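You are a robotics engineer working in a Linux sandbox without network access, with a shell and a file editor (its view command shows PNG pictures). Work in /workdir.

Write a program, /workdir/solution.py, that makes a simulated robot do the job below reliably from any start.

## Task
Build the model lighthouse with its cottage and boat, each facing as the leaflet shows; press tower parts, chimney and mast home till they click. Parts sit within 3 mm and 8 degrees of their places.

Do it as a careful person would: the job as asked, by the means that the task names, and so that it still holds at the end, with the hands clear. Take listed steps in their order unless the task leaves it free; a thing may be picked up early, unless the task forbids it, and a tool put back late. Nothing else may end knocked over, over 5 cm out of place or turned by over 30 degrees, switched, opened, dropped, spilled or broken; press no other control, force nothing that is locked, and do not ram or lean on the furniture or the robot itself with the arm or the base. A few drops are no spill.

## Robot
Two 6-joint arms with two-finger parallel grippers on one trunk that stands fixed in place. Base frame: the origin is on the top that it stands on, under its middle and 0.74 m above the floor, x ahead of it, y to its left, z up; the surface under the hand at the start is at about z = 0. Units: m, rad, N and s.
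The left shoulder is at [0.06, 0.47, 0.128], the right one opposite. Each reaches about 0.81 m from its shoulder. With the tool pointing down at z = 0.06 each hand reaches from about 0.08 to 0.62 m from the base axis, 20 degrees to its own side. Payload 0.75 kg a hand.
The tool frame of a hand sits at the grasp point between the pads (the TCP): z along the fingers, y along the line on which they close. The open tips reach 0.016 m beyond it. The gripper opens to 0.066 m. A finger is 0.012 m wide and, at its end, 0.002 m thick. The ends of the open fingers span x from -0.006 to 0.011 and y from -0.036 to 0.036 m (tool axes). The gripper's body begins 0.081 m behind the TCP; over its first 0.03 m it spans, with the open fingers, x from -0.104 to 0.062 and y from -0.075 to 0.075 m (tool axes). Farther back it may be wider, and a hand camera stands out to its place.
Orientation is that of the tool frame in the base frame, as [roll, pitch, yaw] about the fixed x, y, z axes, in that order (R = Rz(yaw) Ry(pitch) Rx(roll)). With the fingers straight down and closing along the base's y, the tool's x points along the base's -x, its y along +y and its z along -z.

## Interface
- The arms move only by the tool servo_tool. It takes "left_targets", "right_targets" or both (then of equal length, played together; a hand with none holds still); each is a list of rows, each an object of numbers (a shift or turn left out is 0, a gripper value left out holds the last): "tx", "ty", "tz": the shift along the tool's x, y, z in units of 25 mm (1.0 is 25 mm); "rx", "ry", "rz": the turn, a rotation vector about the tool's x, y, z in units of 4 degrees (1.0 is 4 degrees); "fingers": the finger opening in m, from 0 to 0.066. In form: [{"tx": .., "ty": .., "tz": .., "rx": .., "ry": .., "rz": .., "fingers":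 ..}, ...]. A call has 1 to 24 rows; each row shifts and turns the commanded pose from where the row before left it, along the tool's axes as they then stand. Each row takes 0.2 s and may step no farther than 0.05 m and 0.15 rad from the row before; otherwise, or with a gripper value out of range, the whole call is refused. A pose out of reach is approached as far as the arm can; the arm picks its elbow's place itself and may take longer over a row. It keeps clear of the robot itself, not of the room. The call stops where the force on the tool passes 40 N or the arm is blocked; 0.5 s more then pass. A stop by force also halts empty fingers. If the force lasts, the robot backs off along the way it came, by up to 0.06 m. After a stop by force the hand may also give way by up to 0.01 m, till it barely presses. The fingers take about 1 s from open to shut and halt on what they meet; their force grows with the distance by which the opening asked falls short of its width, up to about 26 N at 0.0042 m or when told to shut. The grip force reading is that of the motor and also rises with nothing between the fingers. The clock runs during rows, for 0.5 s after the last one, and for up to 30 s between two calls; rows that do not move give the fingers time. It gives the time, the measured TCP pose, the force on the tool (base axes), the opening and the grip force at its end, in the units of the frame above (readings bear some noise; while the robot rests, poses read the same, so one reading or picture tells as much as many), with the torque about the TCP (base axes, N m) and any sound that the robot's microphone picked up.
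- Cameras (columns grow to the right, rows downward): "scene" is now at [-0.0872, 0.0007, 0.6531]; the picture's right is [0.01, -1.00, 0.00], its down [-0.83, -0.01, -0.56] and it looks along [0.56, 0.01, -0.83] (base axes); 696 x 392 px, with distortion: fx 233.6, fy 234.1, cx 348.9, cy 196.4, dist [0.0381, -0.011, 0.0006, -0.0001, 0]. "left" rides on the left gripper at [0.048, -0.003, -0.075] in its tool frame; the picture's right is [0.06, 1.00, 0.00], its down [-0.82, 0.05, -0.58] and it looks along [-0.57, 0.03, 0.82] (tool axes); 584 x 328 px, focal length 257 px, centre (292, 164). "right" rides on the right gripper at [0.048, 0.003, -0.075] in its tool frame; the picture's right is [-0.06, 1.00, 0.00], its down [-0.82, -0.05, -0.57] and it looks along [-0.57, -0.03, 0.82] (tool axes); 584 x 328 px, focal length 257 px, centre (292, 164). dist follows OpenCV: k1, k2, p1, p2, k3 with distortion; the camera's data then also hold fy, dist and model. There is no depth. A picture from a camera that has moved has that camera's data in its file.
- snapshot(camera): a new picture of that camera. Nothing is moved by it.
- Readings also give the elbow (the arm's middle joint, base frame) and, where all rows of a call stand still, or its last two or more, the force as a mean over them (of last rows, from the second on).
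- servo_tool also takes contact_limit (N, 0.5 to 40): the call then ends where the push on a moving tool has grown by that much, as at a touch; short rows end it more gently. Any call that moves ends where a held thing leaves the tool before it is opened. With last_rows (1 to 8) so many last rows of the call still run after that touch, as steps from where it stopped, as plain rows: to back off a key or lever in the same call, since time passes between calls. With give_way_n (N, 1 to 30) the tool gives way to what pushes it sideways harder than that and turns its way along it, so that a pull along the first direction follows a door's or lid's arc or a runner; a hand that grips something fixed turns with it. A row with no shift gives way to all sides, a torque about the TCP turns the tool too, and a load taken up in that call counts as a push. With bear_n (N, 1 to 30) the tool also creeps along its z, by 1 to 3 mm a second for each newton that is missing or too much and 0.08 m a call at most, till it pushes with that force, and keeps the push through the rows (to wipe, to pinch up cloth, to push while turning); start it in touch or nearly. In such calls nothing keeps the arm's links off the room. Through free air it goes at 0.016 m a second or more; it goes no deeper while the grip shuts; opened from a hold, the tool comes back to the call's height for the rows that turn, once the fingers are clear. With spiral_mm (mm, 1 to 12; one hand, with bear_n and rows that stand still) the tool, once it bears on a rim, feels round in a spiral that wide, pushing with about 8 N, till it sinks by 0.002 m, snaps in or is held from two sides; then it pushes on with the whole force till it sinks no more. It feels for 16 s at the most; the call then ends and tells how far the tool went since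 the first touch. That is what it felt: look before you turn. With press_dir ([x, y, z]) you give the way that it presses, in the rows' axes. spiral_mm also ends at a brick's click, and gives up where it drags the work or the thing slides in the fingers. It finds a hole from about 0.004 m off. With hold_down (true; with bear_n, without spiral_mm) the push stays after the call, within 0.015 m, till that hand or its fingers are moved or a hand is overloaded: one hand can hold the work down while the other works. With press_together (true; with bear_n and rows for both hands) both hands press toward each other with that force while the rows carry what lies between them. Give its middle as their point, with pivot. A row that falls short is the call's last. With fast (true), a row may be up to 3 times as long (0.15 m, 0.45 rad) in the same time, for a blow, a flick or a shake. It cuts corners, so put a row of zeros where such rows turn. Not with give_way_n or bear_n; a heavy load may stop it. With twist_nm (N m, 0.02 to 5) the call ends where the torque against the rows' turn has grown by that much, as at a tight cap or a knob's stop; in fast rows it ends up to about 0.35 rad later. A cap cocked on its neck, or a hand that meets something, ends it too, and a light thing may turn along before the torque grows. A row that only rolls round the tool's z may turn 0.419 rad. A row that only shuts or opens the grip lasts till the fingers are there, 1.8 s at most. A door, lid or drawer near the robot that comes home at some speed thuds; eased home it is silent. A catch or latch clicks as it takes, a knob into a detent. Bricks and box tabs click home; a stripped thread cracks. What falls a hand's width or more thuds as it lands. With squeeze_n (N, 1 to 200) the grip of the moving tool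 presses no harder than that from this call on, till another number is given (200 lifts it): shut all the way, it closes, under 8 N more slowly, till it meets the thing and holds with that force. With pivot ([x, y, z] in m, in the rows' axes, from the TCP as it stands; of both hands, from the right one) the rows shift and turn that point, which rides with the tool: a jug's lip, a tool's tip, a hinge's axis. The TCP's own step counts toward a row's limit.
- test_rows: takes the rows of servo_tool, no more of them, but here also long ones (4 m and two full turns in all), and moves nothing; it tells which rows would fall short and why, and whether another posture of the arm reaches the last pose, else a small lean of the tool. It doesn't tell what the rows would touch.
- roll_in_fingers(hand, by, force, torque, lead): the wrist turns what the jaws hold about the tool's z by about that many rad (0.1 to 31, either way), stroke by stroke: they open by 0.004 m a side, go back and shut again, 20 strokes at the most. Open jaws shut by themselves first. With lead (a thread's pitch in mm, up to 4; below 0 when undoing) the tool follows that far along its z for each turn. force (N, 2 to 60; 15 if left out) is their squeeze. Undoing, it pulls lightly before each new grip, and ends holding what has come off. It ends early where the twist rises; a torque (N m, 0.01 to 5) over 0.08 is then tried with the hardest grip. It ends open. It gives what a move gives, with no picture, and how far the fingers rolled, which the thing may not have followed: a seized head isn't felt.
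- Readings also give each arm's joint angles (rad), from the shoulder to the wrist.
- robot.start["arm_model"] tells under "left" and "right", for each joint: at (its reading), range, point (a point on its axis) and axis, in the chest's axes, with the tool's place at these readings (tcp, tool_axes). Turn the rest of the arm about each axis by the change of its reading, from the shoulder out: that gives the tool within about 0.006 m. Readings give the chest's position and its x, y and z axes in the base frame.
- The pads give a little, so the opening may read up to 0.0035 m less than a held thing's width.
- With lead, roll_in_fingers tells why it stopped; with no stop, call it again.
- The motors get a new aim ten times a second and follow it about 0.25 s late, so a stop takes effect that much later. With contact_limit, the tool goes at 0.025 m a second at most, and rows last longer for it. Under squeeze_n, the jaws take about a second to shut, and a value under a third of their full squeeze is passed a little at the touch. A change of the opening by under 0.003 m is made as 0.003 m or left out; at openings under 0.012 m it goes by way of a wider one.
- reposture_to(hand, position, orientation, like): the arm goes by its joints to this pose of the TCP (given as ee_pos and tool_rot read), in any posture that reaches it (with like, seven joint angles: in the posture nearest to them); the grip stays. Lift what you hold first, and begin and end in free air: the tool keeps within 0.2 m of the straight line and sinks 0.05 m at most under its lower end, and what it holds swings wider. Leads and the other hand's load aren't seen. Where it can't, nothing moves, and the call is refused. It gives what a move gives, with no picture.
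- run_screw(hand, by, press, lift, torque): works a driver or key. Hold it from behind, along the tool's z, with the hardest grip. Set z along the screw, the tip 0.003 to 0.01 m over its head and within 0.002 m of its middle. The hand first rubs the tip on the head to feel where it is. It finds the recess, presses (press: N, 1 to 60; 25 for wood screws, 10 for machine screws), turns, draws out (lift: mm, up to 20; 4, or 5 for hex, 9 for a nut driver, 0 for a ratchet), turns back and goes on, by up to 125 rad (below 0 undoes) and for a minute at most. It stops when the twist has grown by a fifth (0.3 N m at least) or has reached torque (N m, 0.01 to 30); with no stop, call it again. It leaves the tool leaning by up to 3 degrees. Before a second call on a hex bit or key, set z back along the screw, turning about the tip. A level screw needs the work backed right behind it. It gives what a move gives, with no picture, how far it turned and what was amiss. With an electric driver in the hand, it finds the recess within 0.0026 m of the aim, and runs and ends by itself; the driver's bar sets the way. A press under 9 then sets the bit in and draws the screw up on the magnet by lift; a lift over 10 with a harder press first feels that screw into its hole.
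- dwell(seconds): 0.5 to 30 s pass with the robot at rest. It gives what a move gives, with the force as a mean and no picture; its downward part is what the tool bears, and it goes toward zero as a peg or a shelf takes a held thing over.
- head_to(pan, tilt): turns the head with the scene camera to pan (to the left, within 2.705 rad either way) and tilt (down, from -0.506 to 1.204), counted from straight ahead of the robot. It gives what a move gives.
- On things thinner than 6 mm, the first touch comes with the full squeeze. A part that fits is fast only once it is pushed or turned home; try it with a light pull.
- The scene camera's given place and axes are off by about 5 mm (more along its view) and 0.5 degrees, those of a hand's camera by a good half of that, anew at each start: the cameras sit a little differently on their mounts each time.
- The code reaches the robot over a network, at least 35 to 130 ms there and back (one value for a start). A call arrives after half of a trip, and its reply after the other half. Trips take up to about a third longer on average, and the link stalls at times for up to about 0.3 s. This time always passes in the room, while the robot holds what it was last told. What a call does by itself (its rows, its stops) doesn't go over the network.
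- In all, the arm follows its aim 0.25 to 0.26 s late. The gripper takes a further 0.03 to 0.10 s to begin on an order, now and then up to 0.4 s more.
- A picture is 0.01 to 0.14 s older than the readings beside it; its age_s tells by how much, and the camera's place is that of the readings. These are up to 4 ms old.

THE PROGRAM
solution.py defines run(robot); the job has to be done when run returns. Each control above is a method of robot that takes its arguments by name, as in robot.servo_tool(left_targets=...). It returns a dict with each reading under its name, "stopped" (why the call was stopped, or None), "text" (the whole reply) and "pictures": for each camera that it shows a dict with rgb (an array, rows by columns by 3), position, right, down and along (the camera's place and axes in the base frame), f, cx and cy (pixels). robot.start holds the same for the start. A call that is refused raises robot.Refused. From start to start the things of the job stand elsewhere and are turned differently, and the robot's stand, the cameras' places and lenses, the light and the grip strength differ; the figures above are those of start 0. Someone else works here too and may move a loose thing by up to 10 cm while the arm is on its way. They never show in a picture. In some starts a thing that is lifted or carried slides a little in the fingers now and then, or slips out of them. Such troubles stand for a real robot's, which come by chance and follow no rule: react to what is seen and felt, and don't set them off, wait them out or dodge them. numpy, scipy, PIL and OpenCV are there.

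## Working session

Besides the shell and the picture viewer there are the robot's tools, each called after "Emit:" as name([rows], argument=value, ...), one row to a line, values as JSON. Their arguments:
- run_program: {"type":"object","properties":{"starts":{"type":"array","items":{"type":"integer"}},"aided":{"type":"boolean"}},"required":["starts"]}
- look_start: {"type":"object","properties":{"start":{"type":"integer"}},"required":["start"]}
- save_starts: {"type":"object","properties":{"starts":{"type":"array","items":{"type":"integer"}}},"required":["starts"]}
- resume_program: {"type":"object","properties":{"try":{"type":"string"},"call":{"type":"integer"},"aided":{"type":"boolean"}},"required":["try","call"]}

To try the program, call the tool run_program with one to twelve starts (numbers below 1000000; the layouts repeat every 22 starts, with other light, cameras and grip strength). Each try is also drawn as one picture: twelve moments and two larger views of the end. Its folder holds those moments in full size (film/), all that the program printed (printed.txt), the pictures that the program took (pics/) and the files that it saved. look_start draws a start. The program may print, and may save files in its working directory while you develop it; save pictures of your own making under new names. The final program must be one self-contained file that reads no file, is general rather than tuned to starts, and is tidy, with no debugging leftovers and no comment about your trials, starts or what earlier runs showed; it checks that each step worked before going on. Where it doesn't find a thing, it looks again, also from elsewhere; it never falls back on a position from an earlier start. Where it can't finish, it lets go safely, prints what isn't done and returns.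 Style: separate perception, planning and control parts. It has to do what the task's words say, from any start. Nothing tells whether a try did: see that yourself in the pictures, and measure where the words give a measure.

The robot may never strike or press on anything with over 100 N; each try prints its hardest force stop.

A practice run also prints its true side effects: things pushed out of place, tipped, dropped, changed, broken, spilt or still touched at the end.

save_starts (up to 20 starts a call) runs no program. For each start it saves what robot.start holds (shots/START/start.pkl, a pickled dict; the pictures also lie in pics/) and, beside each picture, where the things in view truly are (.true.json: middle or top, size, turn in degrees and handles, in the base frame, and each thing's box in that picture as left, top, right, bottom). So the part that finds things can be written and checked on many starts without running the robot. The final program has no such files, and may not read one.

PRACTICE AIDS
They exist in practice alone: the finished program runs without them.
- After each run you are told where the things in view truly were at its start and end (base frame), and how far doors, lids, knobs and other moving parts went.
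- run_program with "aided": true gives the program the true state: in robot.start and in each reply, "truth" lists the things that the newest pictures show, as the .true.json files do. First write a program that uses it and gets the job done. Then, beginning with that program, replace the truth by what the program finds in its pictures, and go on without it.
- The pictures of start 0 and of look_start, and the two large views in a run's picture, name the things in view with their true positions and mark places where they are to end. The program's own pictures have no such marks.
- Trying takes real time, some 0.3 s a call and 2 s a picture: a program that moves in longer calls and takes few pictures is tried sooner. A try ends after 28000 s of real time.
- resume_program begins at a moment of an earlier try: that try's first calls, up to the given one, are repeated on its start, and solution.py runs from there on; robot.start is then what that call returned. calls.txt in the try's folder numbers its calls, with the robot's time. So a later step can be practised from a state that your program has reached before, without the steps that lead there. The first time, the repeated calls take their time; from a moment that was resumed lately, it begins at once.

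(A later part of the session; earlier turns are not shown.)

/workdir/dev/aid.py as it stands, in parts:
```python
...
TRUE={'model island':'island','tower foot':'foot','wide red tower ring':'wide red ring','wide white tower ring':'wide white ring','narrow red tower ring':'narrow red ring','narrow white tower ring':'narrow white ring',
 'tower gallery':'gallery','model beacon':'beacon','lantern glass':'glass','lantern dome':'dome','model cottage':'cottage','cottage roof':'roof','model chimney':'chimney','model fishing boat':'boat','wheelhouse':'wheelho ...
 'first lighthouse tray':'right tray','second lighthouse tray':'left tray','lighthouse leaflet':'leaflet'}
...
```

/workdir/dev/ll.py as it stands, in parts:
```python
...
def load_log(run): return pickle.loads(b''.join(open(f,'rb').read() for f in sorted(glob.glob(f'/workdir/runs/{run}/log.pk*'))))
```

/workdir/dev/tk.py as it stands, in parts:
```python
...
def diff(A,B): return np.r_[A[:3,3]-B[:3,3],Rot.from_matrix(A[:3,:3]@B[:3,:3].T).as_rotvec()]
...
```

```bash
cd /workdir; python3 dev/sm.py 047_start143 | cut -c1-150; awk '/pick wide white/{n++} n==1' runs/047_start143/log.txt | grep -v "creep\|look\|travel" | cut -c1-130;  cd dev; cat > t103.py <<'E'
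exec(open('/workdir/dev/lib.py').read())
run,base=sys.argv[1],int(sys.argv[2])
start,L=__import__('ll').load_log(run); L=[l for l in L if l[2] is not None]; last=None
for i,l in enumerate(L):
    if len(sys.argv)>3 and not int(sys.argv[3])<=i+1+base<=int(sys.argv[4]): continue
    r=l[2]; T={TRUE.get(t['name']):t for t in r.get('truth') or []}; N=['foot','wide red ring','wide white ring','narrow red ring','narrow white ring','gallery']
    if not all(n in T for n in N[:4]): continue
    y=[T[n]['yaw'] if n in T else np.nan for n in N]
    s=' '.join('%d/%d'%(round(T[n]['foot_top_z'][0]*1e3),T[n]['tilt']) for n in N[:4])+'  dyaw '+str(np.diff([T['island']['yaw']]+y[:4]))
    if s!=last or r.get('heard'): print(i+1+base,s,r.get('heard') or '')
    last=s
E
python3 t103.py 047_start143 660 | head -60
```

```text
# 047_start143
  660 inspect glass   beaco@664:.05! True [-0.1 -0.3 0.3 | -0.4 -0.3 -0.0] [-0.1 -0.3 0.3 | -0.4 -0.3 -0.0] owed 2
  667 glass R40 top x1 p36  [0.0 0.0 -0.0 | 0.0 0.0 -0.0] owed 2
  707 glass R40 x0 p30  [0.0 0.0 -0.0 | 0.0 0.0 0.0] owed 2
  744 gallery R35 x0 p30  [0.0 0.0 -0.0 | -0.0 -0.0 -0.0] owed 2
  779 foot R-55 x0 p30  [0.0 0.0 -0.0 | -0.0 0.0 0.0] owed 2
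  816 wwr R-65 x0 p12  snap [0.0 0.0 -0.0 | -0.0 0.0 -0.0] owed 1
  847 wrr R-65 x0 p30  [0.0 -0.0 -0.0 | 0.0 -0.0 0.0] owed 1
  884 wwr R-64 x0 p30  [0.0 0.0 -0.0 | 0.0 0.0 -0.0] owed 1
  921 foot R-54 x0 p30  [0.0 0.0 -0.0 | -0.0 -0.0 0.0] owed 1
== 816 pick wide white ring right exact w46 lean -65 at [ 0.494 -0.086  0.12 ] q [0.54 0.44 1.73 1.66 0.58 1.11]
    817 grip e[-0.5 -0.7 -1.9] lag -2 -33 1 3 3 -6 F 10 6 -5 op 64.5 
    836 grip e[0.0 1.2 -0.3] lag 0 -7 -6 8 2 -9 F -3 -4 3 op 44.0 
    837 press3 e[0.3 0.2 0.0] lag 0 1 0 -12 -2 4 F -2 -1 7 op 43.9  rel[0.1 0.6 0.8] tilt 0.4
    838 press6 e[-0.1 0.0 -0.0] lag 0 7 4 -14 -4 0 F -1 1 10 op 43.9  rel[0.0 0.5 0.8] tilt 0.4
    839 press9 e[0.1 0.0 -0.1] lag 0 12 9 -13 -4 -7 F -2 2 11 op 43.9  rel[0.1 0.5 0.7] tilt 0.6
  !! 840  snap
    840 press12 e[-0.1 -0.0 0.1] lag 0 17 12 -23 -6 -4 F 0 1 14 op 43.8  rel[-0.0 0.5 0.8] tilt 0.5
  pressed [-0.012  0.51   0.766]
    841 cmd e[0.1 0.1 0.2] lag 0 -19 -3 9 -1 -8 F 4 3 -1 op 43.8  rel[0.0 0.6 1.0] tilt 0.6
    842 grip e[0.3 0.2 0.9] lag 0 -18 -6 -5 1 9 F 5 4 -1 op 54.8 
  accept [0.0 0.0 -0.0 | -0.0 0.0 -0.0] owed 1
== 847 pick wide red ring right exact w50 lean -65 at [ 0.494 -0.085  0.086] q [0.54 0.51 1.76 1.81 0.59 0.94]
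    848 grip e[-1.4 -1.1 -0.8] lag -2 -26 -3 5 8 -2 F 10 6 -4 op 65.8 
    867 grip e[-0.0 1.1 0.5] lag 1 -4 -6 11 3 -9 F -3 -2 4 op 49.2 
    868 press3 e[-0.0 0.0 -0.1] lag 0 2 0 -5 -3 -3 F -6 -2 8 op 49.2  rel[-0.6 -0.4 -1.0] tilt 0.1
    869 press6 e[0.1 0.1 0.0] lag 0 6 2 -15 -6 0 F 1 -2 10 op 49.2  rel[-0.5 -0.2 -1.0] tilt 0.2
    870 press9 e[-0.1 -0.0 -0.1] lag 0 12 6 -21 -7 0 F -5 -3 13 op 49.2  rel[-0.6 -0.3 -1.1] tilt 0.2
    871 press12 e[-0.0 0.0 0.0] lag 0 16 10 -26 -11 0 F -1 -1 15 op 49.2  rel[-0.6 -0.3 -1.1] tilt 0.2
    872 press15 e[-0.0 0.0 0.0] lag 0 21 14 -31 -14 0 F -0 -1 17 op 49.2  rel[-0.6 -0.3 -1.1] tilt 0.2
    873 press18 e[-0.0 -0.1 -0.1] lag 0 26 17 -33 -13 -1 F 0 3 17 op 49.3  rel[-0.6 -0.4 -1.2] tilt 0.4
    874 press21 e[-0.0 -0.1 -0.2] lag 1 30 22 -33 -16 -3 F 1 3 19 op 49.3  rel[-0.6 -0.6 -1.4] tilt 0.5
    875 press24 e[-0.2 -0.6 -1.2] lag 1 35 26 -29 -15 -4 F 3 2 21 op 49.4  rel[-0.7 -1.3 -2.5] tilt 1.0
    876 press27 e[-0.3 -0.0 -1.0] lag 1 40 27 -32 -16 -1 F 4 3 23 op 49.4  rel[-1.0 -1.4 -3.5] tilt 1.2
    877 press30 e[-0.2 -0.4 -2.7] lag 3 41 29 -36 -20 0 F 4 2 25 op 49.7  rel[-1.3 -1.9 -6.2] tilt 1.2
  pressed [-1.297 -1.87  -6.214]
    878 cmd e[-0.3 -0.6 -1.0] lag 0 -19 -7 2 1 -8 F 4 1 -2 op 49.7  rel[-1.7 -2.5 -7.2] tilt 1.2
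    879 grip e[0.4 -0.6 -0.4] lag 0 -19 -6 1 2 -4 F 2 2 -1 op 59.7 
  accept [0.0 -0.0 -0.0 | 0.0 -0.0 0.0] owed 1
661 30/0 68/0 102/0 136/0  dyaw [  1.  58. -27.  26.] 
728 30/0 68/0 102/0 136/0  dyaw [  1.  59. -28.  26.] 
729 30/0 68/0 102/0 136/0  dyaw [  1.  59. -28.  27.] 
730 30/0 68/0 102/0 136/0  dyaw [  1.  59. -28.  26.] 
732 30/0 68/0 102/0 136/0  dyaw [  1.  58. -27.  26.] 
738 30/0 68/0 102/0 136/0  dyaw [  1.  59. -28.  27.] 
762 30/0 68/0 102/0 136/0  dyaw [  1.  58. -27.  26.] 
772 30/0 68/1 102/1 136/1  dyaw [  1.  58. -27.  26.] 
773 30/0 68/0 102/0 136/0  dyaw [  1.  57. -27.  26.] 
806 30/0 68/0 102/0 136/0  dyaw [  1.  58. -28.  27.] 
809 30/0 68/0 102/0 136/0  dyaw [  2.  57. -28.  27.] 
836 30/0 68/0 102/0 136/0  dyaw [  2.  56. -27.  26.] 
837 30/0 68/0 102/0 136/0  dyaw [  2.  56. -28.  27.] 
840 30/0 68/0 102/0 136/0  dyaw [  2.  56. -28.  27.] snap
841 30/0 68/0 102/0 136/0  dyaw [  1.  57. -28.  26.] 
842 30/0 68/0 102/0 136/0  dyaw [  2.  56. -28.  27.] 
867 30/0 68/0 102/0 136/0  dyaw [  1.  57. -28.  26.] 
868 30/0 68/0 102/0 136/0  dyaw [  2.  56. -28.  27.] 
876 30/0 68/0 102/0 136/0  dyaw [  1.  57. -28.  27.] 
879 30/0 68/0 102/0 136/0  dyaw [  2.  56. -28.  27.] 
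905 30/0 68/0 102/0 136/0  dyaw [  1.  57. -28.  26.] 
906 30/0 68/0 102/0 136/0  dyaw [  1.  56. -27.  26.] 
949 30/0 68/0 102/0 136/0  dyaw [  2.  55. -27.  26.] 
```

```bash
cd /workdir && ls src && wc -l src/*.py && cat src/90_job.py
```

```text
00_head.py
10_frames.py
20_shapes.py
30_kin.py
40_vision.py
50_belief.py
55_world.py
58_search.py
60_room.py
64_holds.py
70_arm.py
80_scout.py
85_hands.py
90_job.py
    31 src/00_head.py
    70 src/10_frames.py
   329 src/20_shapes.py
    67 src/30_kin.py
   328 src/40_vision.py
   159 src/50_belief.py
   257 src/55_world.py
   248 src/58_search.py
   174 src/60_room.py
   328 src/64_holds.py
   168 src/70_arm.py
   256 src/80_scout.py
   327 src/85_hands.py
   158 src/90_job.py
  2900 total
# ======================================================================================
# Control: the job
# ======================================================================================

MOST_STEPS, MOST_PRESSES = 20, 20    # for one part


class Job:
    def __init__(self, robot):
        self.robot, self.world = robot, World(robot.start)
        self.arms = {side: Arm(robot, self.world, side) for side in SIDES}
        self.scout = Scout(robot, self.world, self.arms)
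        self.handler, self.failed, self.steps = None, {kind: [] for kind in PARTS}, Counter()
        self.presses = Counter()    # how often each thing has been pressed again since it was put on
        self.weak = set()           # the things whose joints have been undone and shut again
        self.unheard = 0            # joints that wouldn't click, however they were pressed

    def pending(self):
        return [kind for kind in PARTS if kind not in [thing.kind for thing in self.world.fitted()]]

    def attempt(self, action, *arguments):
        """Tells whether an action worked, and gets clear if it didn't."""
        try:
            action(*arguments)
            return True
        except (Trouble, self.robot.Refused, np.linalg.LinAlgError) as trouble:
            print(f"Trying again: {trouble}")
            if self.handler is not None:
                self.failed[self.handler.thing.kind].append(self.handler.move)
                with suppress(Trouble, self.robot.Refused):
                    self.handler.back_off()
            return False

    def prepare(self):
        for action in (self.brace, self.scout.survey_table, self.scout.take_stock):
            if not any(self.attempt(action) for _ in range(3)):
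                raise GiveUp("the kit can't be made out")

    def brace(self):
        for arm in self.arms.values():
            arm.sync(arm.tool.joints + LAG_RESTING)

    def build(self):
        while self.pending():
            kind = self.pending()[0]
            self.step(kind)
            if kind not in self.pending():
                self.secure(self.world.things[kind.name])
            if not self.pending():
                self.attempt(self.scout.review)

    def step(self, kind):
        self.steps[kind] += 1
        if self.steps[kind] > MOST_STEPS:
            raise GiveUp(f"the {kind.name} can't be got into its place")
        self.attempt(self.advance, kind)

    def advance(self, kind):
        """Takes a part one move toward its place."""
        world, scout, handler = self.world, self.scout, self.handler
        if handler is not None and handler.holding():
            scout.find_fixtures()
            return self.put_away()
        self.handler = None
        scout.find_fixtures()
        if kind.name in world.things and world.things[kind.name].suspect:
            scout.inspect(world.things[kind.name])
        scout.find_missing()
        thing = world.things[kind.name]
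        settled = self.presses[thing] or not kind.clicks
        if thing.parent is not None and (world.clicked(thing) or (settled and world.sits(thing))):
            return scout.accept(thing)
        if world.covered(thing) or (world.on_peg(thing) and not self.presses[thing]):
            return self.press_again(thing)
        if thing.parent is None and not thing.examined and (kind.facings > 1 or not thing.upright() or self.steps[kind] > 1):
            scout.examine(thing)
            scout.find_missing()
        self.carry(thing)

    def carry(self, thing):
        self.world.clicks += min(self.world.undone(), 0)
        self.presses[thing] = 0
        thing.examined, thing.suspect = False, thing.parent is not None
        handler = self.handler = Handler(self.scout, plan_move(self.world, thing, self.failed[thing.kind]))
        handler.grasp()
        handler.lift()
        if handler.move.final:
            handler.move = plan_onward(self.world, handler.move, True)
        handler.fit() if handler.move.final else handler.set_down()

    def press_again(self, thing):
        """Presses a piece that is on its peg, by turns on its top and in a grip."""
        self.handler, kind, ways = None, thing.kind, [(Handler, exact_holds)]
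        self.scout.find_fixtures()
        if kind.top and not self.world.covered(thing):
            ways.insert((self.presses[thing] + kind.slippery) % 2, (Presser, top_holds))
        for handler, holds in ways:
            move = plan_press(self.world, thing, holds(kind), self.failed[kind])
            if move is not None:
                self.handler = handler(self.scout, move)
                self.handler.grasp()
                self.presses[thing] += 1
                return self.handler.push_home()
        self.presses[thing] += 1
        raise Trouble(f"no arm can get at the {thing.name} to press it")

    def secure(self, latest):
        """Presses fitted pieces again as long as a joint is undone. A piece clicks only when it is pressed itself."""
        world, turns, pops = self.world, Counter(), self.world.pops
        fitted = sorted((thing for thing in world.fitted() if thing.kind.clicks),
                        key=lambda thing: (stack(thing.kind)[0] is not stack(latest.kind)[0], thing.kind is PARTS[0]))
        for _ in range(MOST_PRESSES):
            if world.pops > pops:
                turns, pops = Counter(), world.pops
            doubtful, undone = [thing for thing in fitted if (thing is latest or pops) and turns[thing] < 2], world.undone()
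            if undone <= 0 or not doubtful:
                break
            thing = min(doubtful, key=lambda thing: (turns[thing], thing not in self.weak))
            turns[thing] += 1
            self.attempt(self.press_again, thing)
            self.scout.accept(thing)
            if world.undone() < undone and thing is not latest:
                self.weak.add(thing)
        self.unheard += max(world.undone(), 0)
        world.clicks, world.pops = world.clicks + max(world.undone(), 0), 0

    def wind_up(self):
        """Puts down what is still held, takes the hands away and tells what isn't done."""
        handler = self.handler
        if handler is not None and handler.holding() and not any(self.attempt(self.put_away) for _ in range(2)):
            print(f"The {handler.thing.name} is still in the {handler.arm.side} hand.")
        self.handler = None
        for side in SIDES:
            if not self.world.held(side):
                self.attempt(self.scout.park, side)
        if self.unheard:
            print(f"Not done: {self.unheard} of the joints gave no click.")
        if self.pending():
            print("Not done: " + ", ".join(kind.name for kind in self.pending()) + ".")
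        elif not self.unheard:
            print("The model is built.")

    def put_away(self):
        handler = self.handler
        handler.look_at_held()
        handler.move = plan_onward(self.world, handler.move, False, self.failed[handler.thing.kind])
        handler.set_down()


def run(robot):
    job = Job(robot)
    try:
        job.prepare()
        job.build()
    except GiveUp as reason:
        print(f"Giving up: {reason}.")
    finally:
        job.wind_up()
```

```bash
cd /workdir && cat src/85_hands.py
```

```text
# ======================================================================================
# Control: picking, fitting and pressing
# ======================================================================================

SLIPS = ((3 * MM, 7 * DEG), (7 * MM, 18 * DEG))    # so far a piece may have slid and turned in the fingers
EMPTY = 0.0015    # fingers that shut to this opening hold nothing
TOUCH = 9         # the greatest force for trying a piece on its peg
TWISTS = np.array([0, 3, -3, 0]) * DEG    # for the tries with a piece whose turn is hard to see
ALOFT = 0.12      # from this height on, a small push from the side undoes the joints of the tower


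def untried(misses):
    """Where a peg most likely is, from where it is thought to be, after it has been missed.

    Each miss is a place and the direction, if any, in which the piece tipped there: away from the peg.
    """
    places = np.mgrid[-4:4.1:0.25, -4:4.1:0.25].reshape(2, -1).T * MM
    chances = np.exp(-0.5 * (norm(places) / (1.5 * MM)) ** 2)
    for place, tipped in misses:
        chances *= 1 - 0.7 * np.exp(-(norm(places - place) / (1.3 * MM)) ** 2)
        chances *= 1 - 0.6 * np.tanh((places - place) @ tipped / MM + 0.5)
    return places[chances.argmax()]


class Handler:
    """Carries out one move."""

    HARDEST = 30      # under more force the pads slide
    HOVER = 3 * MM    # from this height the fingers take their last look

    def __init__(self, scout, move):
        self.scout, self.world, self.move = scout, scout.world, move
        self.arm, self.thing = scout.arms[move.side], move.thing
        self.width = None     # the opening when the piece was gripped
        self.close = False    # the fingers are down among the things

    def holding(self):
        return self.thing.parent is self.arm.tool

    def opening(self):
        return self.world.openings[self.arm.side]

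    def joints(self, tool, shift=0):
        joints = self.arm.tool.joints_for(shifted(tool, shift))
        if not np.isfinite(joints).all():
            raise Trouble(f"the {self.arm.side} arm can't reach so far")
        return joints

    def glide(self, tool, start, end, steps):
        """Creeps along a line of shifts from a pose that may change as more becomes known."""
        self.close = True
        for shift in np.linspace(start, end, steps + 1)[1:]:
            self.arm.creep(self.joints(tool(), shift))

    def draw_back(self, fitting):
        arm = self.arm
        start = arm.tool.at(arm.aim)
        over, clear = approach(self.thing.kind, start, fitting)
        if np.isfinite([arm.tool.joints_for(shifted(start, shift)) for shift in (over, clear)]).all():
            self.glide(lambda: start, 0 * over, over, 4)
            arm.follow([self.joints(start, clear)], 0.012)
        else:
            arm.follow([arm.aim - (0, 0.08, 0, 0, 0, 0)], 0.008)
        self.close = False

    def check_around(self, shot):
        """Makes sure that the loose things in a shot are still where they were."""
        for thing in self.scout.audit(shot):
            raise Trouble(f"the {thing.name} isn't where it was")

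    def watch_resting(self):
        thing = self.thing
        self.check_around(self.scout.look(self.arm, self.scout.landmarks(thing.middle(), thing) + [thing],
                                          {thing: resting_doubt(thing.kind, thing.placed(), 4 * MM, 8 * DEG)}))

    def pivot(self):
        """The point between the fingertips about which the piece can turn."""
        return np.r_[apply(self.thing.placed(), self.move.hold.contact)[:2], apply(self.arm.tool.placed(), PAD)[2]]

    def slip_doubt(self, shift, angle):
        """The covariance of the piece if it has slid, mostly up or down, and turned between the fingertips."""
        across = self.arm.tool.placed()[:3, 1]
        ahead = unit(np.cross(across, UP))
        carry = lever(self.thing.placed()[:3, 3] - self.pivot()) @ np.kron(np.eye(2), np.c_[ahead, across, np.cross(ahead, across)])
        return carry @ spread(shift * np.array([0.4, 0.1, 1]), angle * np.array([0.25, 1, 0.25])) @ carry.T

    def look_at_held(self, others=(), shifted_by=()):
        """Looks at how the fingers have the piece, searching more widely if it fits badly, and at other things."""
        world, thing = self.world, self.thing
        world.loosen(thing, spread(0.15 * MM, 0.25 * DEG))
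        shot = self.scout.look(self.arm, [thing, *others], {thing: self.slip_doubt(*SLIPS[0]), **dict(shifted_by)})
        if shot.qualities.get(thing.name, 1) < GOOD_FIT:
            world.sight(shot, thing, self.slip_doubt(*SLIPS[1]))
        if shot.qualities.get(thing.name, 1) < SURE_FIT:
            reconsider_held(world, shot, thing, self.pivot())
        return shot

    def watch_held(self, others=(), shifted_by=()):
        """Makes sure by feel and by sight that the fingers still have the piece."""
        thing = self.thing
        if abs(self.opening() - self.width) > 2.5 * MM:
            raise Trouble(f"the fingers no longer hold the {thing.name} properly")
        shot = self.look_at_held(others, shifted_by)
        self.check_around(shot)
        if shot.qualities.get(thing.name, 1) < thing.faintest:
            raise Trouble(f"the {thing.name} doesn't show where the fingers should have it")

    def grasp_pose(self):
        return self.thing.placed() @ self.move.hold.tool

    def grasp(self):
        arm, thing = self.scout.call(self.move.side), self.thing
        thing.pose = self.move.source if thing.parent is None else inverse(thing.parent.placed()) @ self.move.source
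        over, clear = approach(thing.kind, self.grasp_pose(), False)
        arm.grip(opening_for(self.move.hold.width))
        arm.travel(self.joints(self.grasp_pose(), clear))
        for start, end, steps in ((clear, (clear + over) / 2, 2), ((clear + over) / 2, over, 3), (over, self.HOVER * UP, 4)):
            self.watch_resting()
            self.glide(self.grasp_pose, start, end, steps)
        self.watch_resting()
        self.close_in()

    def close_in(self):
        """Brings the open fingers the last bit to the piece, and shuts them."""
        arm, thing, hold = self.arm, self.thing, self.move.hold
        for enough in np.array([1.2, 1.4, 1.8, 2.2, 2.8, 3.5, 5.5]) * MM:
            arm.creep(self.joints(self.grasp_pose()))
            if norm(arm.error()) < enough:
                break
        else:
            raise Trouble(f"the fingers don't get down to the {thing.name}")
        arm.grip(0)
        self.width, thing.examined = self.opening(), False
        if not max(hold.width - 0.004 if hold.exact else 0.005, EMPTY) < self.width < hold.width + 0.003:
            raise Trouble(f"the fingers don't get hold of the {thing.name}")
        self.take_hold()

    def lift(self):
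        self.draw_back(self.thing.kind.rise > self.thing.kind.depth)
        self.watch_held()

    def take_hold(self):
        """Enters that the piece has been drawn between the pads and now rides with the tool."""
        world, thing, tool, hold = self.world, self.thing, self.arm.tool, self.move.hold
        centre, across, pose = tool.placed()[:3, 3], tool.placed()[:3, 1], thing.placed()
        noise = spread(0.5 * MM, (1.5 if hold.exact else 15) * DEG)
        noise[:3, :3] += np.outer(across, across) * (2 * MM) ** 2
        world.belief.attach(thing, tool, noise)
        if hold.exact:
            row = np.r_[across, np.cross(pose[:3, :3] @ hold.contact, across)]
            middle = shifted(pose, across * ((centre - apply(pose, hold.contact)) @ across))
            world.belief.measure(thing, tool, middle, np.outer(row, row) / (0.3 * MM) ** 2)

    def let_go(self, fitting):
        """Opens the fingers, leaving the piece in its seat or on the ground."""
        arm, thing = self.arm, self.thing
        if fitting:
            self.world.reseat(thing, 0, spread(0.8 * MM, 1.5 * DEG))
        else:
            self.world.belief.attach(thing, None, spread(0.5 * MM, DEG))
        thing.suspect = fitting
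        arm.grip(opening_for(self.move.hold.width, fitting))

    def back_off(self):
        """Gets clear after trouble. A piece that is no longer between the fingers is lost."""
        arm, thing = self.arm, self.thing
        arm.relax()
        if self.holding() and (thing.home or self.world.clicked(thing) or self.world.on_peg(thing)):
            self.let_go(True)
        elif self.holding():
            arm.grip(0)
            if self.opening() < EMPTY:
                self.world.belief.attach(thing, None, spread(MM, DEG))
                thing.lost, thing.suspect = True, self.move.final and norm(self.world.misfit(thing)[:2]) < 0.03
        elif self.close:
            arm.grip(max(opening_for(self.move.hold.width), self.opening()))
        if self.close:
            self.draw_back(True)

    def lower(self, stroke, point, aim, done, most=TOUCH):
        """Lowers a point of the piece onto an aim, and on till done or till it stands firmly on something."""
        force = 0
        for _ in range(20):
            before = point()
            if done() or force > most:
                break
            if before[2] > aim[2] + 0.7 * MM and force <= 3:
                stroke.steer(0.5 * np.r_[aim[:2] - stroke.landing(before, aim[2]), 0])
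            stroke.push(force, max(force - 3, 0))
            force = force + 3 if point()[2] > before[2] - 0.7 * MM else max(force - 3, 0)

    def set_down(self):
        """Puts the piece on the table or a tray."""
        arm, thing, target, hold = self.arm, self.thing, self.move.target, self.move.hold

        def tool():
            pose = target @ (inverse(thing.pose) if hold.exact else hold.tool)
            lowest = apply(pose @ thing.pose, thing.kind.mesh.hull)[:, 2].min()
            return shifted(pose, UP * (self.world.floor(target[None, :3, 3])[0] - lowest))

        over, clear = approach(thing.kind, tool(), False)
        arm.travel(self.joints(tool(), clear))
        self.look_at_held(self.scout.landmarks(target[:3, 3], thing))
        self.glide(tool, clear, over, 4)
        self.glide(tool, over, 6 * MM * UP, 3)

        def point():
            return (arm.tool.placed() - tool())[:3, 3]

        self.lower(Stroke(arm), point, np.zeros(3), lambda: point()[2] < -8 * MM)
        arm.relax()
        self.let_go(False)
        self.draw_back(False)

    def surroundings(self):
        """The island, what the piece goes onto and the other fitted pieces around."""
        below = [self.world.things[kind.name] for kind in stack(self.thing.kind)[-2::-1]]
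        return [self.world.things["island"], *below[:3], *[other for other in self.world.near(self.thing.middle(), 0.1) if other.home][:3]]

    def watch_fit(self):
        island = self.world.things["island"]
        self.watch_held(self.surroundings(), {island: resting_doubt(island.kind, island.placed(), 3 * MM, 1.5 * DEG)})

    def miss(self):
        return self.world.misfit(self.thing)[:3]

    def fit(self):
        """Takes the piece over its peg and tries it on, looking again after a few tries. A low piece is pressed in the same grip."""
        thing, world, kind, misses, twist = self.thing, self.world, self.thing.kind, [], 0
        seat = inverse(world.seat(kind)) @ self.move.target

        def tool():
            return world.seat(kind) @ frame(rotation=turn(2, twist)) @ seat @ inverse(thing.pose)

        over, clear = approach(kind, tool(), True)
        hover = UP * (kind.depth + 6) * MM
        self.arm.travel(self.joints(tool(), clear))
        self.watch_fit()
        self.glide(tool, clear, over, 4)
        for twist in TWISTS * kind.lathed:
            self.watch_fit()
            self.glide(tool, over, hover, int(norm(over - hover) / (4 * MM)) + 1)
            self.watch_fit()
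            if self.try_on(misses):
                return self.leave() if self.move.hold.early or world.seat(kind)[2, 3] > ALOFT else self.push_home()
            self.arm.relax()
            if not level_from_above(tool()[2, :3], CARRYING_LEAN + 10 * DEG, ASKEW):
                break
            self.glide(tool, hover, over, 2)
        raise Trouble(f"the {thing.name} doesn't go onto its peg")

    def try_on(self, misses):
        """Lowers the piece a few times, each time where its peg most likely is. Tells whether it has gone on."""
        world, thing, stroke, depth = self.world, self.thing, Stroke(self.arm), self.thing.kind.depth * MM

        def entered():
            return world.clicked(thing) or self.miss()[2] < depth - 3.3 * MM

        def astray():
            return abs(self.miss()[2] - depth) < MM and norm(self.miss()[:2] - untried(misses)) > 1.8 * MM

        for _ in range(3):
            self.lower(stroke, self.miss, np.r_[untried(misses), depth], lambda: entered() or astray())
            if world.clicked(thing):
                return True
            place = self.miss()[:2]
            self.watch_held()
            tilt = world.misfit(thing)[3:] * (1, 1, 0)
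            if entered() and norm(tilt) < 8 * DEG:
                return True
            misses.append((place, unit(np.cross(tilt, UP))[:2] * (norm(tilt) > 4 * DEG)))
            stroke.steer(0.7 * np.r_[untried(misses) - self.miss()[:2], 0] * (not entered()))
            for effort in (1, 1, 2, 2, 3):
                if self.miss()[2] < depth + 2 * MM:
                    stroke.lift(effort)
            if norm(tilt) > 4 * DEG:
                break
        return False

    def leave(self):
        self.let_go(True)
        self.draw_back(True)

    def push_home(self):
        self.press()
        self.arm.relax()
        self.leave()

    def press(self):
        """Pushes straight down, harder step by step till something clicks or slides. Gives the stroke."""
        world, stroke, start, clicks = self.world, Stroke(self.arm), self.miss(), self.world.clicks
        stroke.stay, last = self.arm.tool.joints + LAG_RESTING, start
        with suppress(Trouble):
            for force in range(3, (self.HARDEST if self.thing.kind.clicks else TOUCH) + 1, 3):
                for _ in range(4):
                    if world.clicked(self.thing) or world.clicks > clicks or self.arm.force() > 37:
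                        return stroke
                    stroke.push(force, force + 1, (-1) ** force * (self.thing.kind.wobbly and force > 9))
                    now = self.miss()
                    sunk, aside, last = last[2] - now[2], (now - start) * (1, 1, 0), now
                    if now[2] < -4.5 * MM or (force > 15 and now[2] < -1.5 * MM and sunk > 1.2 * MM):
                        return stroke
                    stroke.steer(-sunk * UP - 0.7 * unit(aside) * max(norm(aside) - 0.3 * MM, 0))
                    if norm(aside) < 1.2 * MM and sunk < 1.5 * MM:
                        break
        return stroke


class Presser(Handler):
    """Presses a piece that is on its peg home with the fingertips, which leave it free to find its way."""

    HARDEST, HOVER = 42, 10 * MM

    def close_in(self):
        self.arm.grip(self.move.hold.width)

    def miss(self):
        """How far the fingertips are beside the top of the piece, and how far over the height that it has when it is home."""
        contact = self.move.hold.contact
        top = np.r_[apply(self.thing.placed(), contact)[:2], apply(self.world.own_seat(self.thing), contact)[2]]
        return apply(self.arm.tool.placed() @ inverse(self.move.hold.tool), contact) - top

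    def push_home(self):
        self.lower(Stroke(self.arm), self.miss, (self.world.misfit(self.thing)[2] + 2.5 * MM) * UP,
                   lambda: self.world.clicked(self.thing) or self.miss()[2] < -4.5 * MM, 3)
        self.press().lift(2)
        self.leave()
```

```bash
cd /workdir && export OMP_NUM_THREADS=1 OPENBLAS_NUM_THREADS=1; cat dev/x9.py; echo ------; python3 dev/sm.py 046_start143 -q | grep -n -i -E "pop|snap" | head -60; cat runs/046_start143/printed.txt | tail -20
```

```text
RESUME=('046_start143',660); CAP=1300; CAP_S=1800
def FIX(job):
    def go(name,H,holds):
        w=job.world; th=w.things[name]; m=plan_press(w,th,holds(th.kind)); c=w.undone()
        if m is None: print(name,'no plan'); return
        job.handler=H(job.scout,m); job.handler.grasp(); job.handler.push_home(); job.scout.accept(th); print(name,H.__name__,c,'->',w.undone())
    def build():
        job.step(KINDS['glass'])
        for a in [('glass',Presser,top_holds),('glass',Handler,exact_holds),('gallery',Handler,exact_holds),('foot',Handler,exact_holds),('wide white ring',Handler,exact_holds),('wide red ring',Handler,exact_holds),('wide white ring',Handler,exact_holds),('foot',Handler,exact_holds)]:
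            if job.world.undone()>0: job.attempt(go,*a)
    job.build=build
    globals()['checkpoint']=lambda j:JOB.__setitem__(slice(None),[j])
exec(open('/workdir/dev/x_trace.py').read())
------
3:  1192 nrr L-65 x0 p27  pop [T1226 the left arm is held back] [0.0 0.0 -0.0 | 0.0 -0.0 0.0] owed 2
Not done: 1 of the joints gave no click.
calls 1844 real 3457
```

```bash
cd /workdir && cat src/55_world.py | sed -n 1,140p
```

```text
# ======================================================================================
# Perception: the world
# ======================================================================================

def reading(reply, side):
    return frame(reply[side + "_ee_pos"], Rotation.from_euler("xyz", reply[side + "_tool_rot"]).as_matrix())


def joints_in(reply, side):
    """The joint angles; the pose is read more finely than the joints are."""
    coarse, fine = np.delete(reply[side + "_joint angles"], 2), backward(side, reading(reply, side))
    return fine if np.abs(fine - coarse).max() < 0.03 else coarse


@dataclass(eq=False)
class Shot:
    """A hand camera's picture with the state of its arm."""
    view: View
    side: str
    joints: np.ndarray
    qualities: dict = field(default_factory=dict)    # of the fit of each thing
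    absent: list = field(default_factory=list)       # the things that should show plainly, but don't

    def sight(self, target):
        return unit(target - self.view.pose[:3, 3])


class Ground:
    """A map of the table: how far each place is from its edge, and from clutter that lies on it."""

    CELL, CLUTTER_TOP = 0.005, 0.15

    def __init__(self):
        self.low = WORKSPACE[0] - WORKSPACE[1] - 0.2
        self.shape = np.rint(2 * (WORKSPACE[1] + 0.2) / self.CELL).astype(int)
        self.inland, self.room = np.ones(self.shape), np.ones(self.shape)

    def survey(self, view, things, middle):
        """Maps the table that has these things on it and lies around the middle."""
        places = np.pad(np.moveaxis(np.indices(self.shape), 0, -1) * self.CELL + self.low, ((0, 0), (0, 0), (0, 1)))
        edges = [table_edge(view, (middle[0] + 0.07, 0, 0), 0, 0.5)]
        edges += [table_edge(view, (WORKSPACE[0, 0], SHOULDER[side][1], 0), -SENSE[side] * 90 * DEG, 0.3) for side in SIDES]
        self.inland = np.min([distance - places @ outward for outward, distance in edges], 0)
        pixels = view.pixels(places)
        free = view.usable & ~view.cover([apply(thing.placed(), thing.kind.mesh.hull) for thing in things], 2)
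        oddness = norm((view.lookup(view.tones(), pixels) - PALETTE["table"][:3]) / (0.12, 0.16, 1))
        own = (np.min([norm(places - SHOULDER[side]) for side in SIDES], 0) < 0.24) | (places[..., 0] < 0.15)
        clutter = opened((self.inland > 0) & view.lookup(free, pixels) & (oddness > 2.5) & ~own, 13)
        clutter |= np.abs(places[..., 1]) > WORKSPACE[1, 1] + 0.12
        self.room = np.minimum(cv2.distanceTransform((~clutter).astype("u1"), cv2.DIST_L2, 5) * self.CELL, 1)

    def cells(self, points):
        return tuple(np.clip(np.rint((points[:, :2] - self.low) / self.CELL).astype(int), 0, self.shape - 1).T)

    def distance(self, points):
        """How far points are from the table and the clutter on it."""
        return np.minimum(points[:, 2], np.hypot(self.room[self.cells(points)], np.maximum(points[:, 2] - self.CLUTTER_TOP, 0)))

    def firm(self, points, margin):
        return self.inland[self.cells(points)] > margin


def table_edge(view, start, azimuth, half_length):
    """The line, going out from a start toward about this azimuth, at which the table's warm colour ends: its normal and its distance."""
    axes, distances = turn(2, azimuth + np.arange(-9, 9.1, 1.5) * DEG), np.arange(0, 0.5, 0.005)
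    lines = np.stack(np.meshgrid(distances, np.arange(-half_length, half_length, 0.01), 0, indexing="ij"), -1)[:, :, 0]
    inner, outer = (view.lookup(view.tones(), view.pixels((lines + (gap, 0, 0)) @ np.swapaxes(axes, 1, 2)[:, None] + start))
                    for gap in (-0.012, 0.012))
    steps = np.clip((inner - outer) @ (1, -1, 0), -0.25, 0.25).mean(-1)
    angle, distance = np.unravel_index(steps.argmax(), steps.shape)
    return axes[angle, :, 0], distances[distance] + axes[angle, :, 0] @ start


def opened(mask, width):
    """The parts of a mask that are at least so many cells wide."""
    return cv2.morphologyEx(mask.astype("u1"), cv2.MORPH_OPEN, cv2.getStructuringElement(cv2.MORPH_ELLIPSE, (width, width))) > 0


class World:
    """What is known about the things on the table, the arms and their cameras."""

    def __init__(self, start):
        self.belief, self.things, self.ground = Belief(), {}, Ground()
        self.tools = {side: Tool(self.belief, side, joints_in(start, side)) for side in SIDES}
        self.openings = {side: start[side + "_opening"] for side in SIDES}
        self.casts = {side: [] for side in SIDES}
        self.clicks = 0        # the joints that have snapped home and not popped out
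        self.pops = 0          # the joints that have popped out since all were last shut
        self.mounts = {side: inverse(reading(start, side)) @ View(start["pictures"][side]).pose for side in SIDES}
        self.cameras = {side: Node(self.belief, self.mounts[side], MOUNT_DOUBT, self.tools[side]) for side in SIDES}

    def put(self, name, kind, pose, covariance, beside=None):
        """Enters a thing, or gives a known one a fresh place. The covariance may be relative to another node."""
        if name not in self.things:
            self.things[name] = Thing(self.belief, name, kind, pose, covariance)
        thing = self.things[name]
        thing.pose, thing.parent, thing.lost = pose if beside is None else inverse(beside.placed()) @ pose, beside, False
        self.belief.reset(thing.slots, np.zeros((6, 6)))
        self.belief.attach(thing, None, covariance)
        return thing

    def loosen(self, thing, noise):
        """Allows for a thing having shifted by so much (base frame)."""
        self.belief.attach(thing, thing.parent, noise)

    def hear(self, reply):
        sounds = reply.get("heard") or ""
        self.clicks += sounds.count("snap") - sounds.count("pop")
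        self.pops += sounds.count("pop")
        return reply

    def fitted(self):
        return [self.things[kind.name] for kind in PARTS if kind.name in self.things and self.things[kind.name].home]

    def undone(self, *more):
        """How many joints of the fitted pieces, and of any more, have yet to click."""
        return sum(thing.kind.clicks for thing in {*more, *self.fitted()}) - self.clicks

    def clicked(self, thing):
        return thing.kind.clicks and self.undone(thing) <= 0

    def present(self):
        return [thing for thing in self.things.values() if thing.known()]

    def knows(self, name):
        return name in self.things and self.things[name].known()

    def held(self, side):
        return [thing for thing in self.present() if thing.parent is self.tools[side]]

    def covered(self, thing):
        return any(other.parent is thing for other in self.present())

    def near(self, place, reach):
        """The things within reach of a place, nearest first."""
        distances = {thing: norm(thing.middle() - place) - thing.kind.mesh.radius for thing in self.present()}
        return sorted((thing for thing in distances if distances[thing] < reach), key=distances.get)

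    def seat(self, kind):
        """Where a piece belongs."""
```

```bash
cd /workdir && cat src/70_arm.py; cat dev/sm.py; cat dev/t103.py
```

```text
# ======================================================================================
# Control: one arm
# ======================================================================================

ROW_SHIFT, ROW_TURN = 0.025, 4 * DEG
LAG_RISING = np.array([3, -8, 0, 8, 7, 8]) * 0.001    # by so much the command leads a joint whose angle grows
LAG_FALLING = np.array([-3, -31, -12, -8, -7, -8]) * 0.001
LAG_RESTING = (LAG_RISING + LAG_FALLING) / 2
SHOULDER_SLACK = (-0.024, -0.009)    # a shoulder whose command leads it by anything between these stays put
SHOULDER_BLOCKED = 0.012             # one that lags by more than this bears on something


class Arm:
    """Moves one soft arm, keeping track of the pose that it has been told to take."""

    def __init__(self, robot, world, side):
        self.robot, self.world, self.side, self.tool = robot, world, side, world.tools[side]
        self.command = reading(robot.start, side)
        self.aim = self.tool.joints    # where the joints are meant to be
        self.reply = robot.start

    def digest(self, reply):
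        for side in SIDES:
            self.world.tools[side].note(joints_in(reply, side))
            self.world.openings[side] = reply[side + "_opening"]
        self.reply = self.world.hear(reply)
        if reply["stopped"]:
            self.command, self.aim = reading(reply, self.side), self.tool.joints
            raise Trouble(reply["stopped"])

    def send(self, commands, fingers=None):
        """Plays commanded joint angles as rows."""
        if self.reply.get("stopped"):
            self.sync(self.tool.joints + LAG_RESTING)
        poses = [self.command]
        for pose in forward(self.side, np.array(commands)):
            last, step = poses[-1], difference(pose, poses[-1])
            count = int(max(norm(step[:3]) / 0.048, norm(step[3:]) / 0.145)) + 1
            poses += [nudge(last, step * share) for share in np.arange(1, count + 1) / count]
        for first in range(0, len(poses) - 1, 24):
            batch = poses[first:first + 25]
            steps = [difference(inverse(last) @ pose, np.eye(4)) / np.repeat([ROW_SHIFT, ROW_TURN], 3) for last, pose in zip(batch, batch[1:])]
            rows = [dict(zip(("tx", "ty", "tz", "rx", "ry", "rz"), step.tolist())) for step in steps]
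            if fingers is not None:
                rows[0]["fingers"] = float(np.clip(fingers, 0, WIDE_OPEN))
            reply = self.robot.servo_tool(**{self.side + "_targets": rows})
            self.command = batch[-1]
            self.digest(reply)
            if norm(difference(self.command, reading(reply, self.side)) / np.repeat([0.06, 0.4], 3)) > 1:
                self.command, self.aim = reading(reply, self.side), self.tool.joints
                self.sync(self.aim + LAG_RESTING)
                raise Trouble(f"the {self.side} arm is held back")

    def sync(self, command):
        """Sets the command outright by the robot's own joint move, as rows only ever add to it."""
        pose = forward(self.side, command)
        try:
            reply = self.robot.reposture_to(hand=self.side, position=pose[:3, 3].tolist(), like=np.insert(command, 2, 0).tolist(),
                                            orientation=Rotation.from_matrix(pose[:3, :3]).as_euler("xyz").tolist())
        except self.robot.Refused:
            return
        self.command = pose
        self.digest(reply)

    def commanded(self):
        joints = backward(self.side, self.command)
        return joints if np.abs(joints - self.tool.joints).max() < 0.6 else self.tool.joints

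    def sweep(self, start, end, pace, eased=False):
        """Commands along the straight line between two sets of joint angles, at most a pace apart."""
        if not np.isfinite(end).all():
            raise Trouble(f"the {self.side} arm can't reach so far")
        count = 1
        while True:
            shares = np.linspace(0, 1, count + 1)
            line = start + (end - start) * (shares - eased * np.sin(2 * np.pi * shares) / 9)[:, None]
            poses = forward(self.side, line)
            steps = np.array([difference(after, before) for before, after in zip(poses, poses[1:])])
            excess = max(norm(steps[:, :3]).max() / pace, norm(steps[:, 3:]).max() / min(6 * pace, 0.14))
            if excess <= 1:
                return list(line[1:])
            count = max(count + 1, int(count * excess))

    def follow(self, path, pace=0.04):
        """Moves through sets of joint angles, leading each joint by what its friction will hold back."""
        commands, start = [self.commanded()], self.tool.joints
        for end in path:
            lag = np.where(np.abs(end - start) < 0.002, commands[-1] - start, np.where(end > start, LAG_RISING, LAG_FALLING))
            commands += self.sweep(commands[-1], start + lag, 0.03)
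            commands += self.sweep(start + lag, end + lag, pace, eased=True)
            start = end
        self.aim = start
        self.send(commands[1:])

    def travel(self, goal):
        """Goes to these joint angles round whatever is in the way."""
        if not np.isfinite(goal).all():
            raise Trouble(f"the {self.side} arm can't reach so far")
        self.follow(plan_path(self.world, self.side, goal))
        self.sync(self.commanded())

    def creep(self, aim):
        """A short step that also makes up for most of the error left by the last."""
        command = self.commanded() + aim - self.aim + 0.6 * (self.aim - self.tool.joints)
        way = aim[1] - self.tool.joints[1]
        if abs(way) > 0.003:
            command[1] = max(command[1], aim[1] + SHOULDER_SLACK[1]) if way > 0 else min(command[1], aim[1] + SHOULDER_SLACK[0])
        self.aim = aim
        self.command_to(command)
        if command[1] - self.tool.joints[1] > SHOULDER_BLOCKED:
            raise Trouble(f"something is in the way of the {self.side} hand")

    def command_to(self, command):
        self.send(self.sweep(self.commanded(), command, 0.005))

    def relax(self):
        """Stops pushing, and stays where it is."""
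        self.aim = self.tool.joints
        self.command_to(self.aim + LAG_RESTING)

    def force(self):
        return norm(np.array(self.reply[self.side + "_contact_force"]))

    def error(self):
        """How far the fingertips are from where they are meant to be."""
        return apply(self.tool.placed(), PAD / 2) - apply(self.tool.at(self.aim), PAD / 2)

    def grip(self, opening):
        self.send([self.commanded()] * 2, fingers=opening)

    def shoot(self):
        return self.world.take(self.world.hear(self.robot.snapshot(camera=self.side))["pictures"][self.side], self.side)


class Stroke:
    """Lowers and lifts the tool by the shoulder, whose lag tells the force, while the waist and the wrist steer it sideways."""

    STEERING = [0, 1, 3, 4]
    BREAKAWAY = 0.006    # beyond the lag at which the shoulder comes to rest
    SWAY = np.array([0, 0, 0, 0, 0.010, 0])    # enough to rock a small piece under the fingertips

    def __init__(self, arm):
        self.arm, self.stay = arm, arm.commanded()

    def matrix(self):
        return jacobian(self.arm.side, self.arm.tool.joints)[:3]

    def landing(self, point, height):
        """Where the shoulder takes a point of the tool when it lowers it to a height."""
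        way = self.matrix()[:, 1]
        return (point + way * (height - point[2]) / way[2])[:2]

    def steer(self, shift):
        self.stay[self.STEERING] += np.linalg.pinv(self.matrix()[:, self.STEERING]) @ shift

    def send(self, lag, brace=0):
        command = self.stay + brace
        command[1] = self.arm.tool.joints[1] + lag
        self.arm.aim = self.arm.tool.joints
        self.arm.command_to(command)

    def push(self, force, borne, sway=0):
        """Sinks by a little, or pushes with this force. The other joints are braced for the force that is borne."""
        per_newton = yielding(self.arm.side, self.arm.tool.joints, -UP)
        self.send(LAG_RISING[1] + self.BREAKAWAY + force * per_newton[1], borne * per_newton + sway * self.SWAY)

    def lift(self, effort):
        self.send(LAG_FALLING[1] - effort * self.BREAKAWAY)
"""one line per move. usage: sm.py runglob [-q: only moves with trouble]"""
import sys,glob,re
quiet='-q' in sys.argv
for d in [d for a in sys.argv[1:] if a[0]!='-' for d in sorted(glob.glob('/workdir/runs/'+a+'*'))]:
    L=open(d+'/log.txt').read().split('\n'); print('#',d.split('/')[-1]); rows=[]; cur=None; low=False
    def ab(s):
        for a,b in(('wide red ring','wrr'),('wide white ring','wwr'),('narrow red ring','nrr'),('narrow white ring','nwr')): s=s.replace(a,b)
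        return s
    for l in map(ab,L):
        t=l.split()
        if not t: continue
        if t[0]=='==':
            if t[2] in('fit','set_down') and cur and cur['k']=='pick': cur['s']+=' > %s%s'%('' if t[2]=='fit' else 'DOWN ',t[8]); cur['k']=t[2]; continue
            cur=dict(k=t[2],s='%s '%t[1]+(' '.join([t[3],t[4][0].upper()+t[8]]+[t[5]]*(t[5]!='exact')) if t[2]=='pick' else ' '.join(t[2:4] if t[2]=='examine' else t[2:9])),x='',tries=0,press=0,q=1,bad=False); rows.append(cur)
        elif cur is None: continue
        elif t[0]=='TROUBLE': cur['x']+=' [T%s %s]'%(t[1],' '.join(t[2:])[:70]); cur['bad']=True
        elif t[0]=='REFUSED': cur['x']+=' [REF %s]'%' '.join(t[1:])[:70]; cur['bad']=True
        elif t[0]=='!!':
            if 'stopped' not in l: cur['x']+=' '+''.join(t[2:])[:20]
        elif t[0]=='sits':
            if not ' True ' in l: cur['x']+=' NOSIT'+l[l.index('['):]; cur['bad']=True
        elif t[0]=='examined': cur['x']+=' '+' '.join(t[1:]); cur['bad']|=t[1]!='True'
        elif t[0]=='recognised': cur['x']+=' '+t[1]
        elif t[0]=='facings': cur['x']+=' m'+t[-1]
        elif t[0]=='look':
            for n,q in re.findall(r'([a-z]+) (\d\.\d\d!?)',l.split('err')[0]):
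                if float(q.rstrip('!'))<.4: cur['x']+=' %s@%s:%s'%(n,t[1],q[1:])
        elif t[0]=='Traceback': cur['x']+=' EXC '+[x for x in L if x.strip()][-1][:100]; cur['bad']=True
        elif t[0]=='accept': cur['x']+=' '+' '.join(t[1:]).replace(' owed 0','')
        if len(t)>1 and t[0].isdigit():
            if t[1][:5]=='lower' and not low: cur['tries']+=1
            if t[1][:5]=='press': cur['press']=max(cur['press'],int(t[1][5:]))
            low=t[1][:5]=='lower'
    for r in rows:
        if r['k']=='inspect' and re.match(r' (False|True) .-?0.0 -?0.0 -?0.0 . -?0.0 -?0.0 -?0.0. \[',r['x']): continue
        if not quiet or r['bad'] or r['tries']>2: print(' ',r['s'],('x%d p%d'%(r['tries'],r['press']))*(r['k']=='fit' or r['press']>0),r['x'][:400])
exec(open('/workdir/dev/lib.py').read())
run,base=sys.argv[1],int(sys.argv[2])
start,L=__import__('ll').load_log(run); L=[l for l in L if l[2] is not None]; last=None
for i,l in enumerate(L):
    if len(sys.argv)>3 and not int(sys.argv[3])<=i+1+base<=int(sys.argv[4]): continue
    r=l[2]; T={TRUE.get(t['name']):t for t in r.get('truth') or []}; N=['foot','wide red ring','wide white ring','narrow red ring','narrow white ring','gallery']
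    if not all(n in T for n in N[:4]): continue
    y=[T[n]['yaw'] if n in T else np.nan for n in N]
    s=' '.join('%d/%d'%(round(T[n]['foot_top_z'][0]*1e3),T[n]['tilt']) for n in N[:4])+'  dyaw '+str(np.diff([T['island']['yaw']]+y[:4]))
    if s!=last or r.get('heard'): print(i+1+base,s,r.get('heard') or '')
    last=s
```

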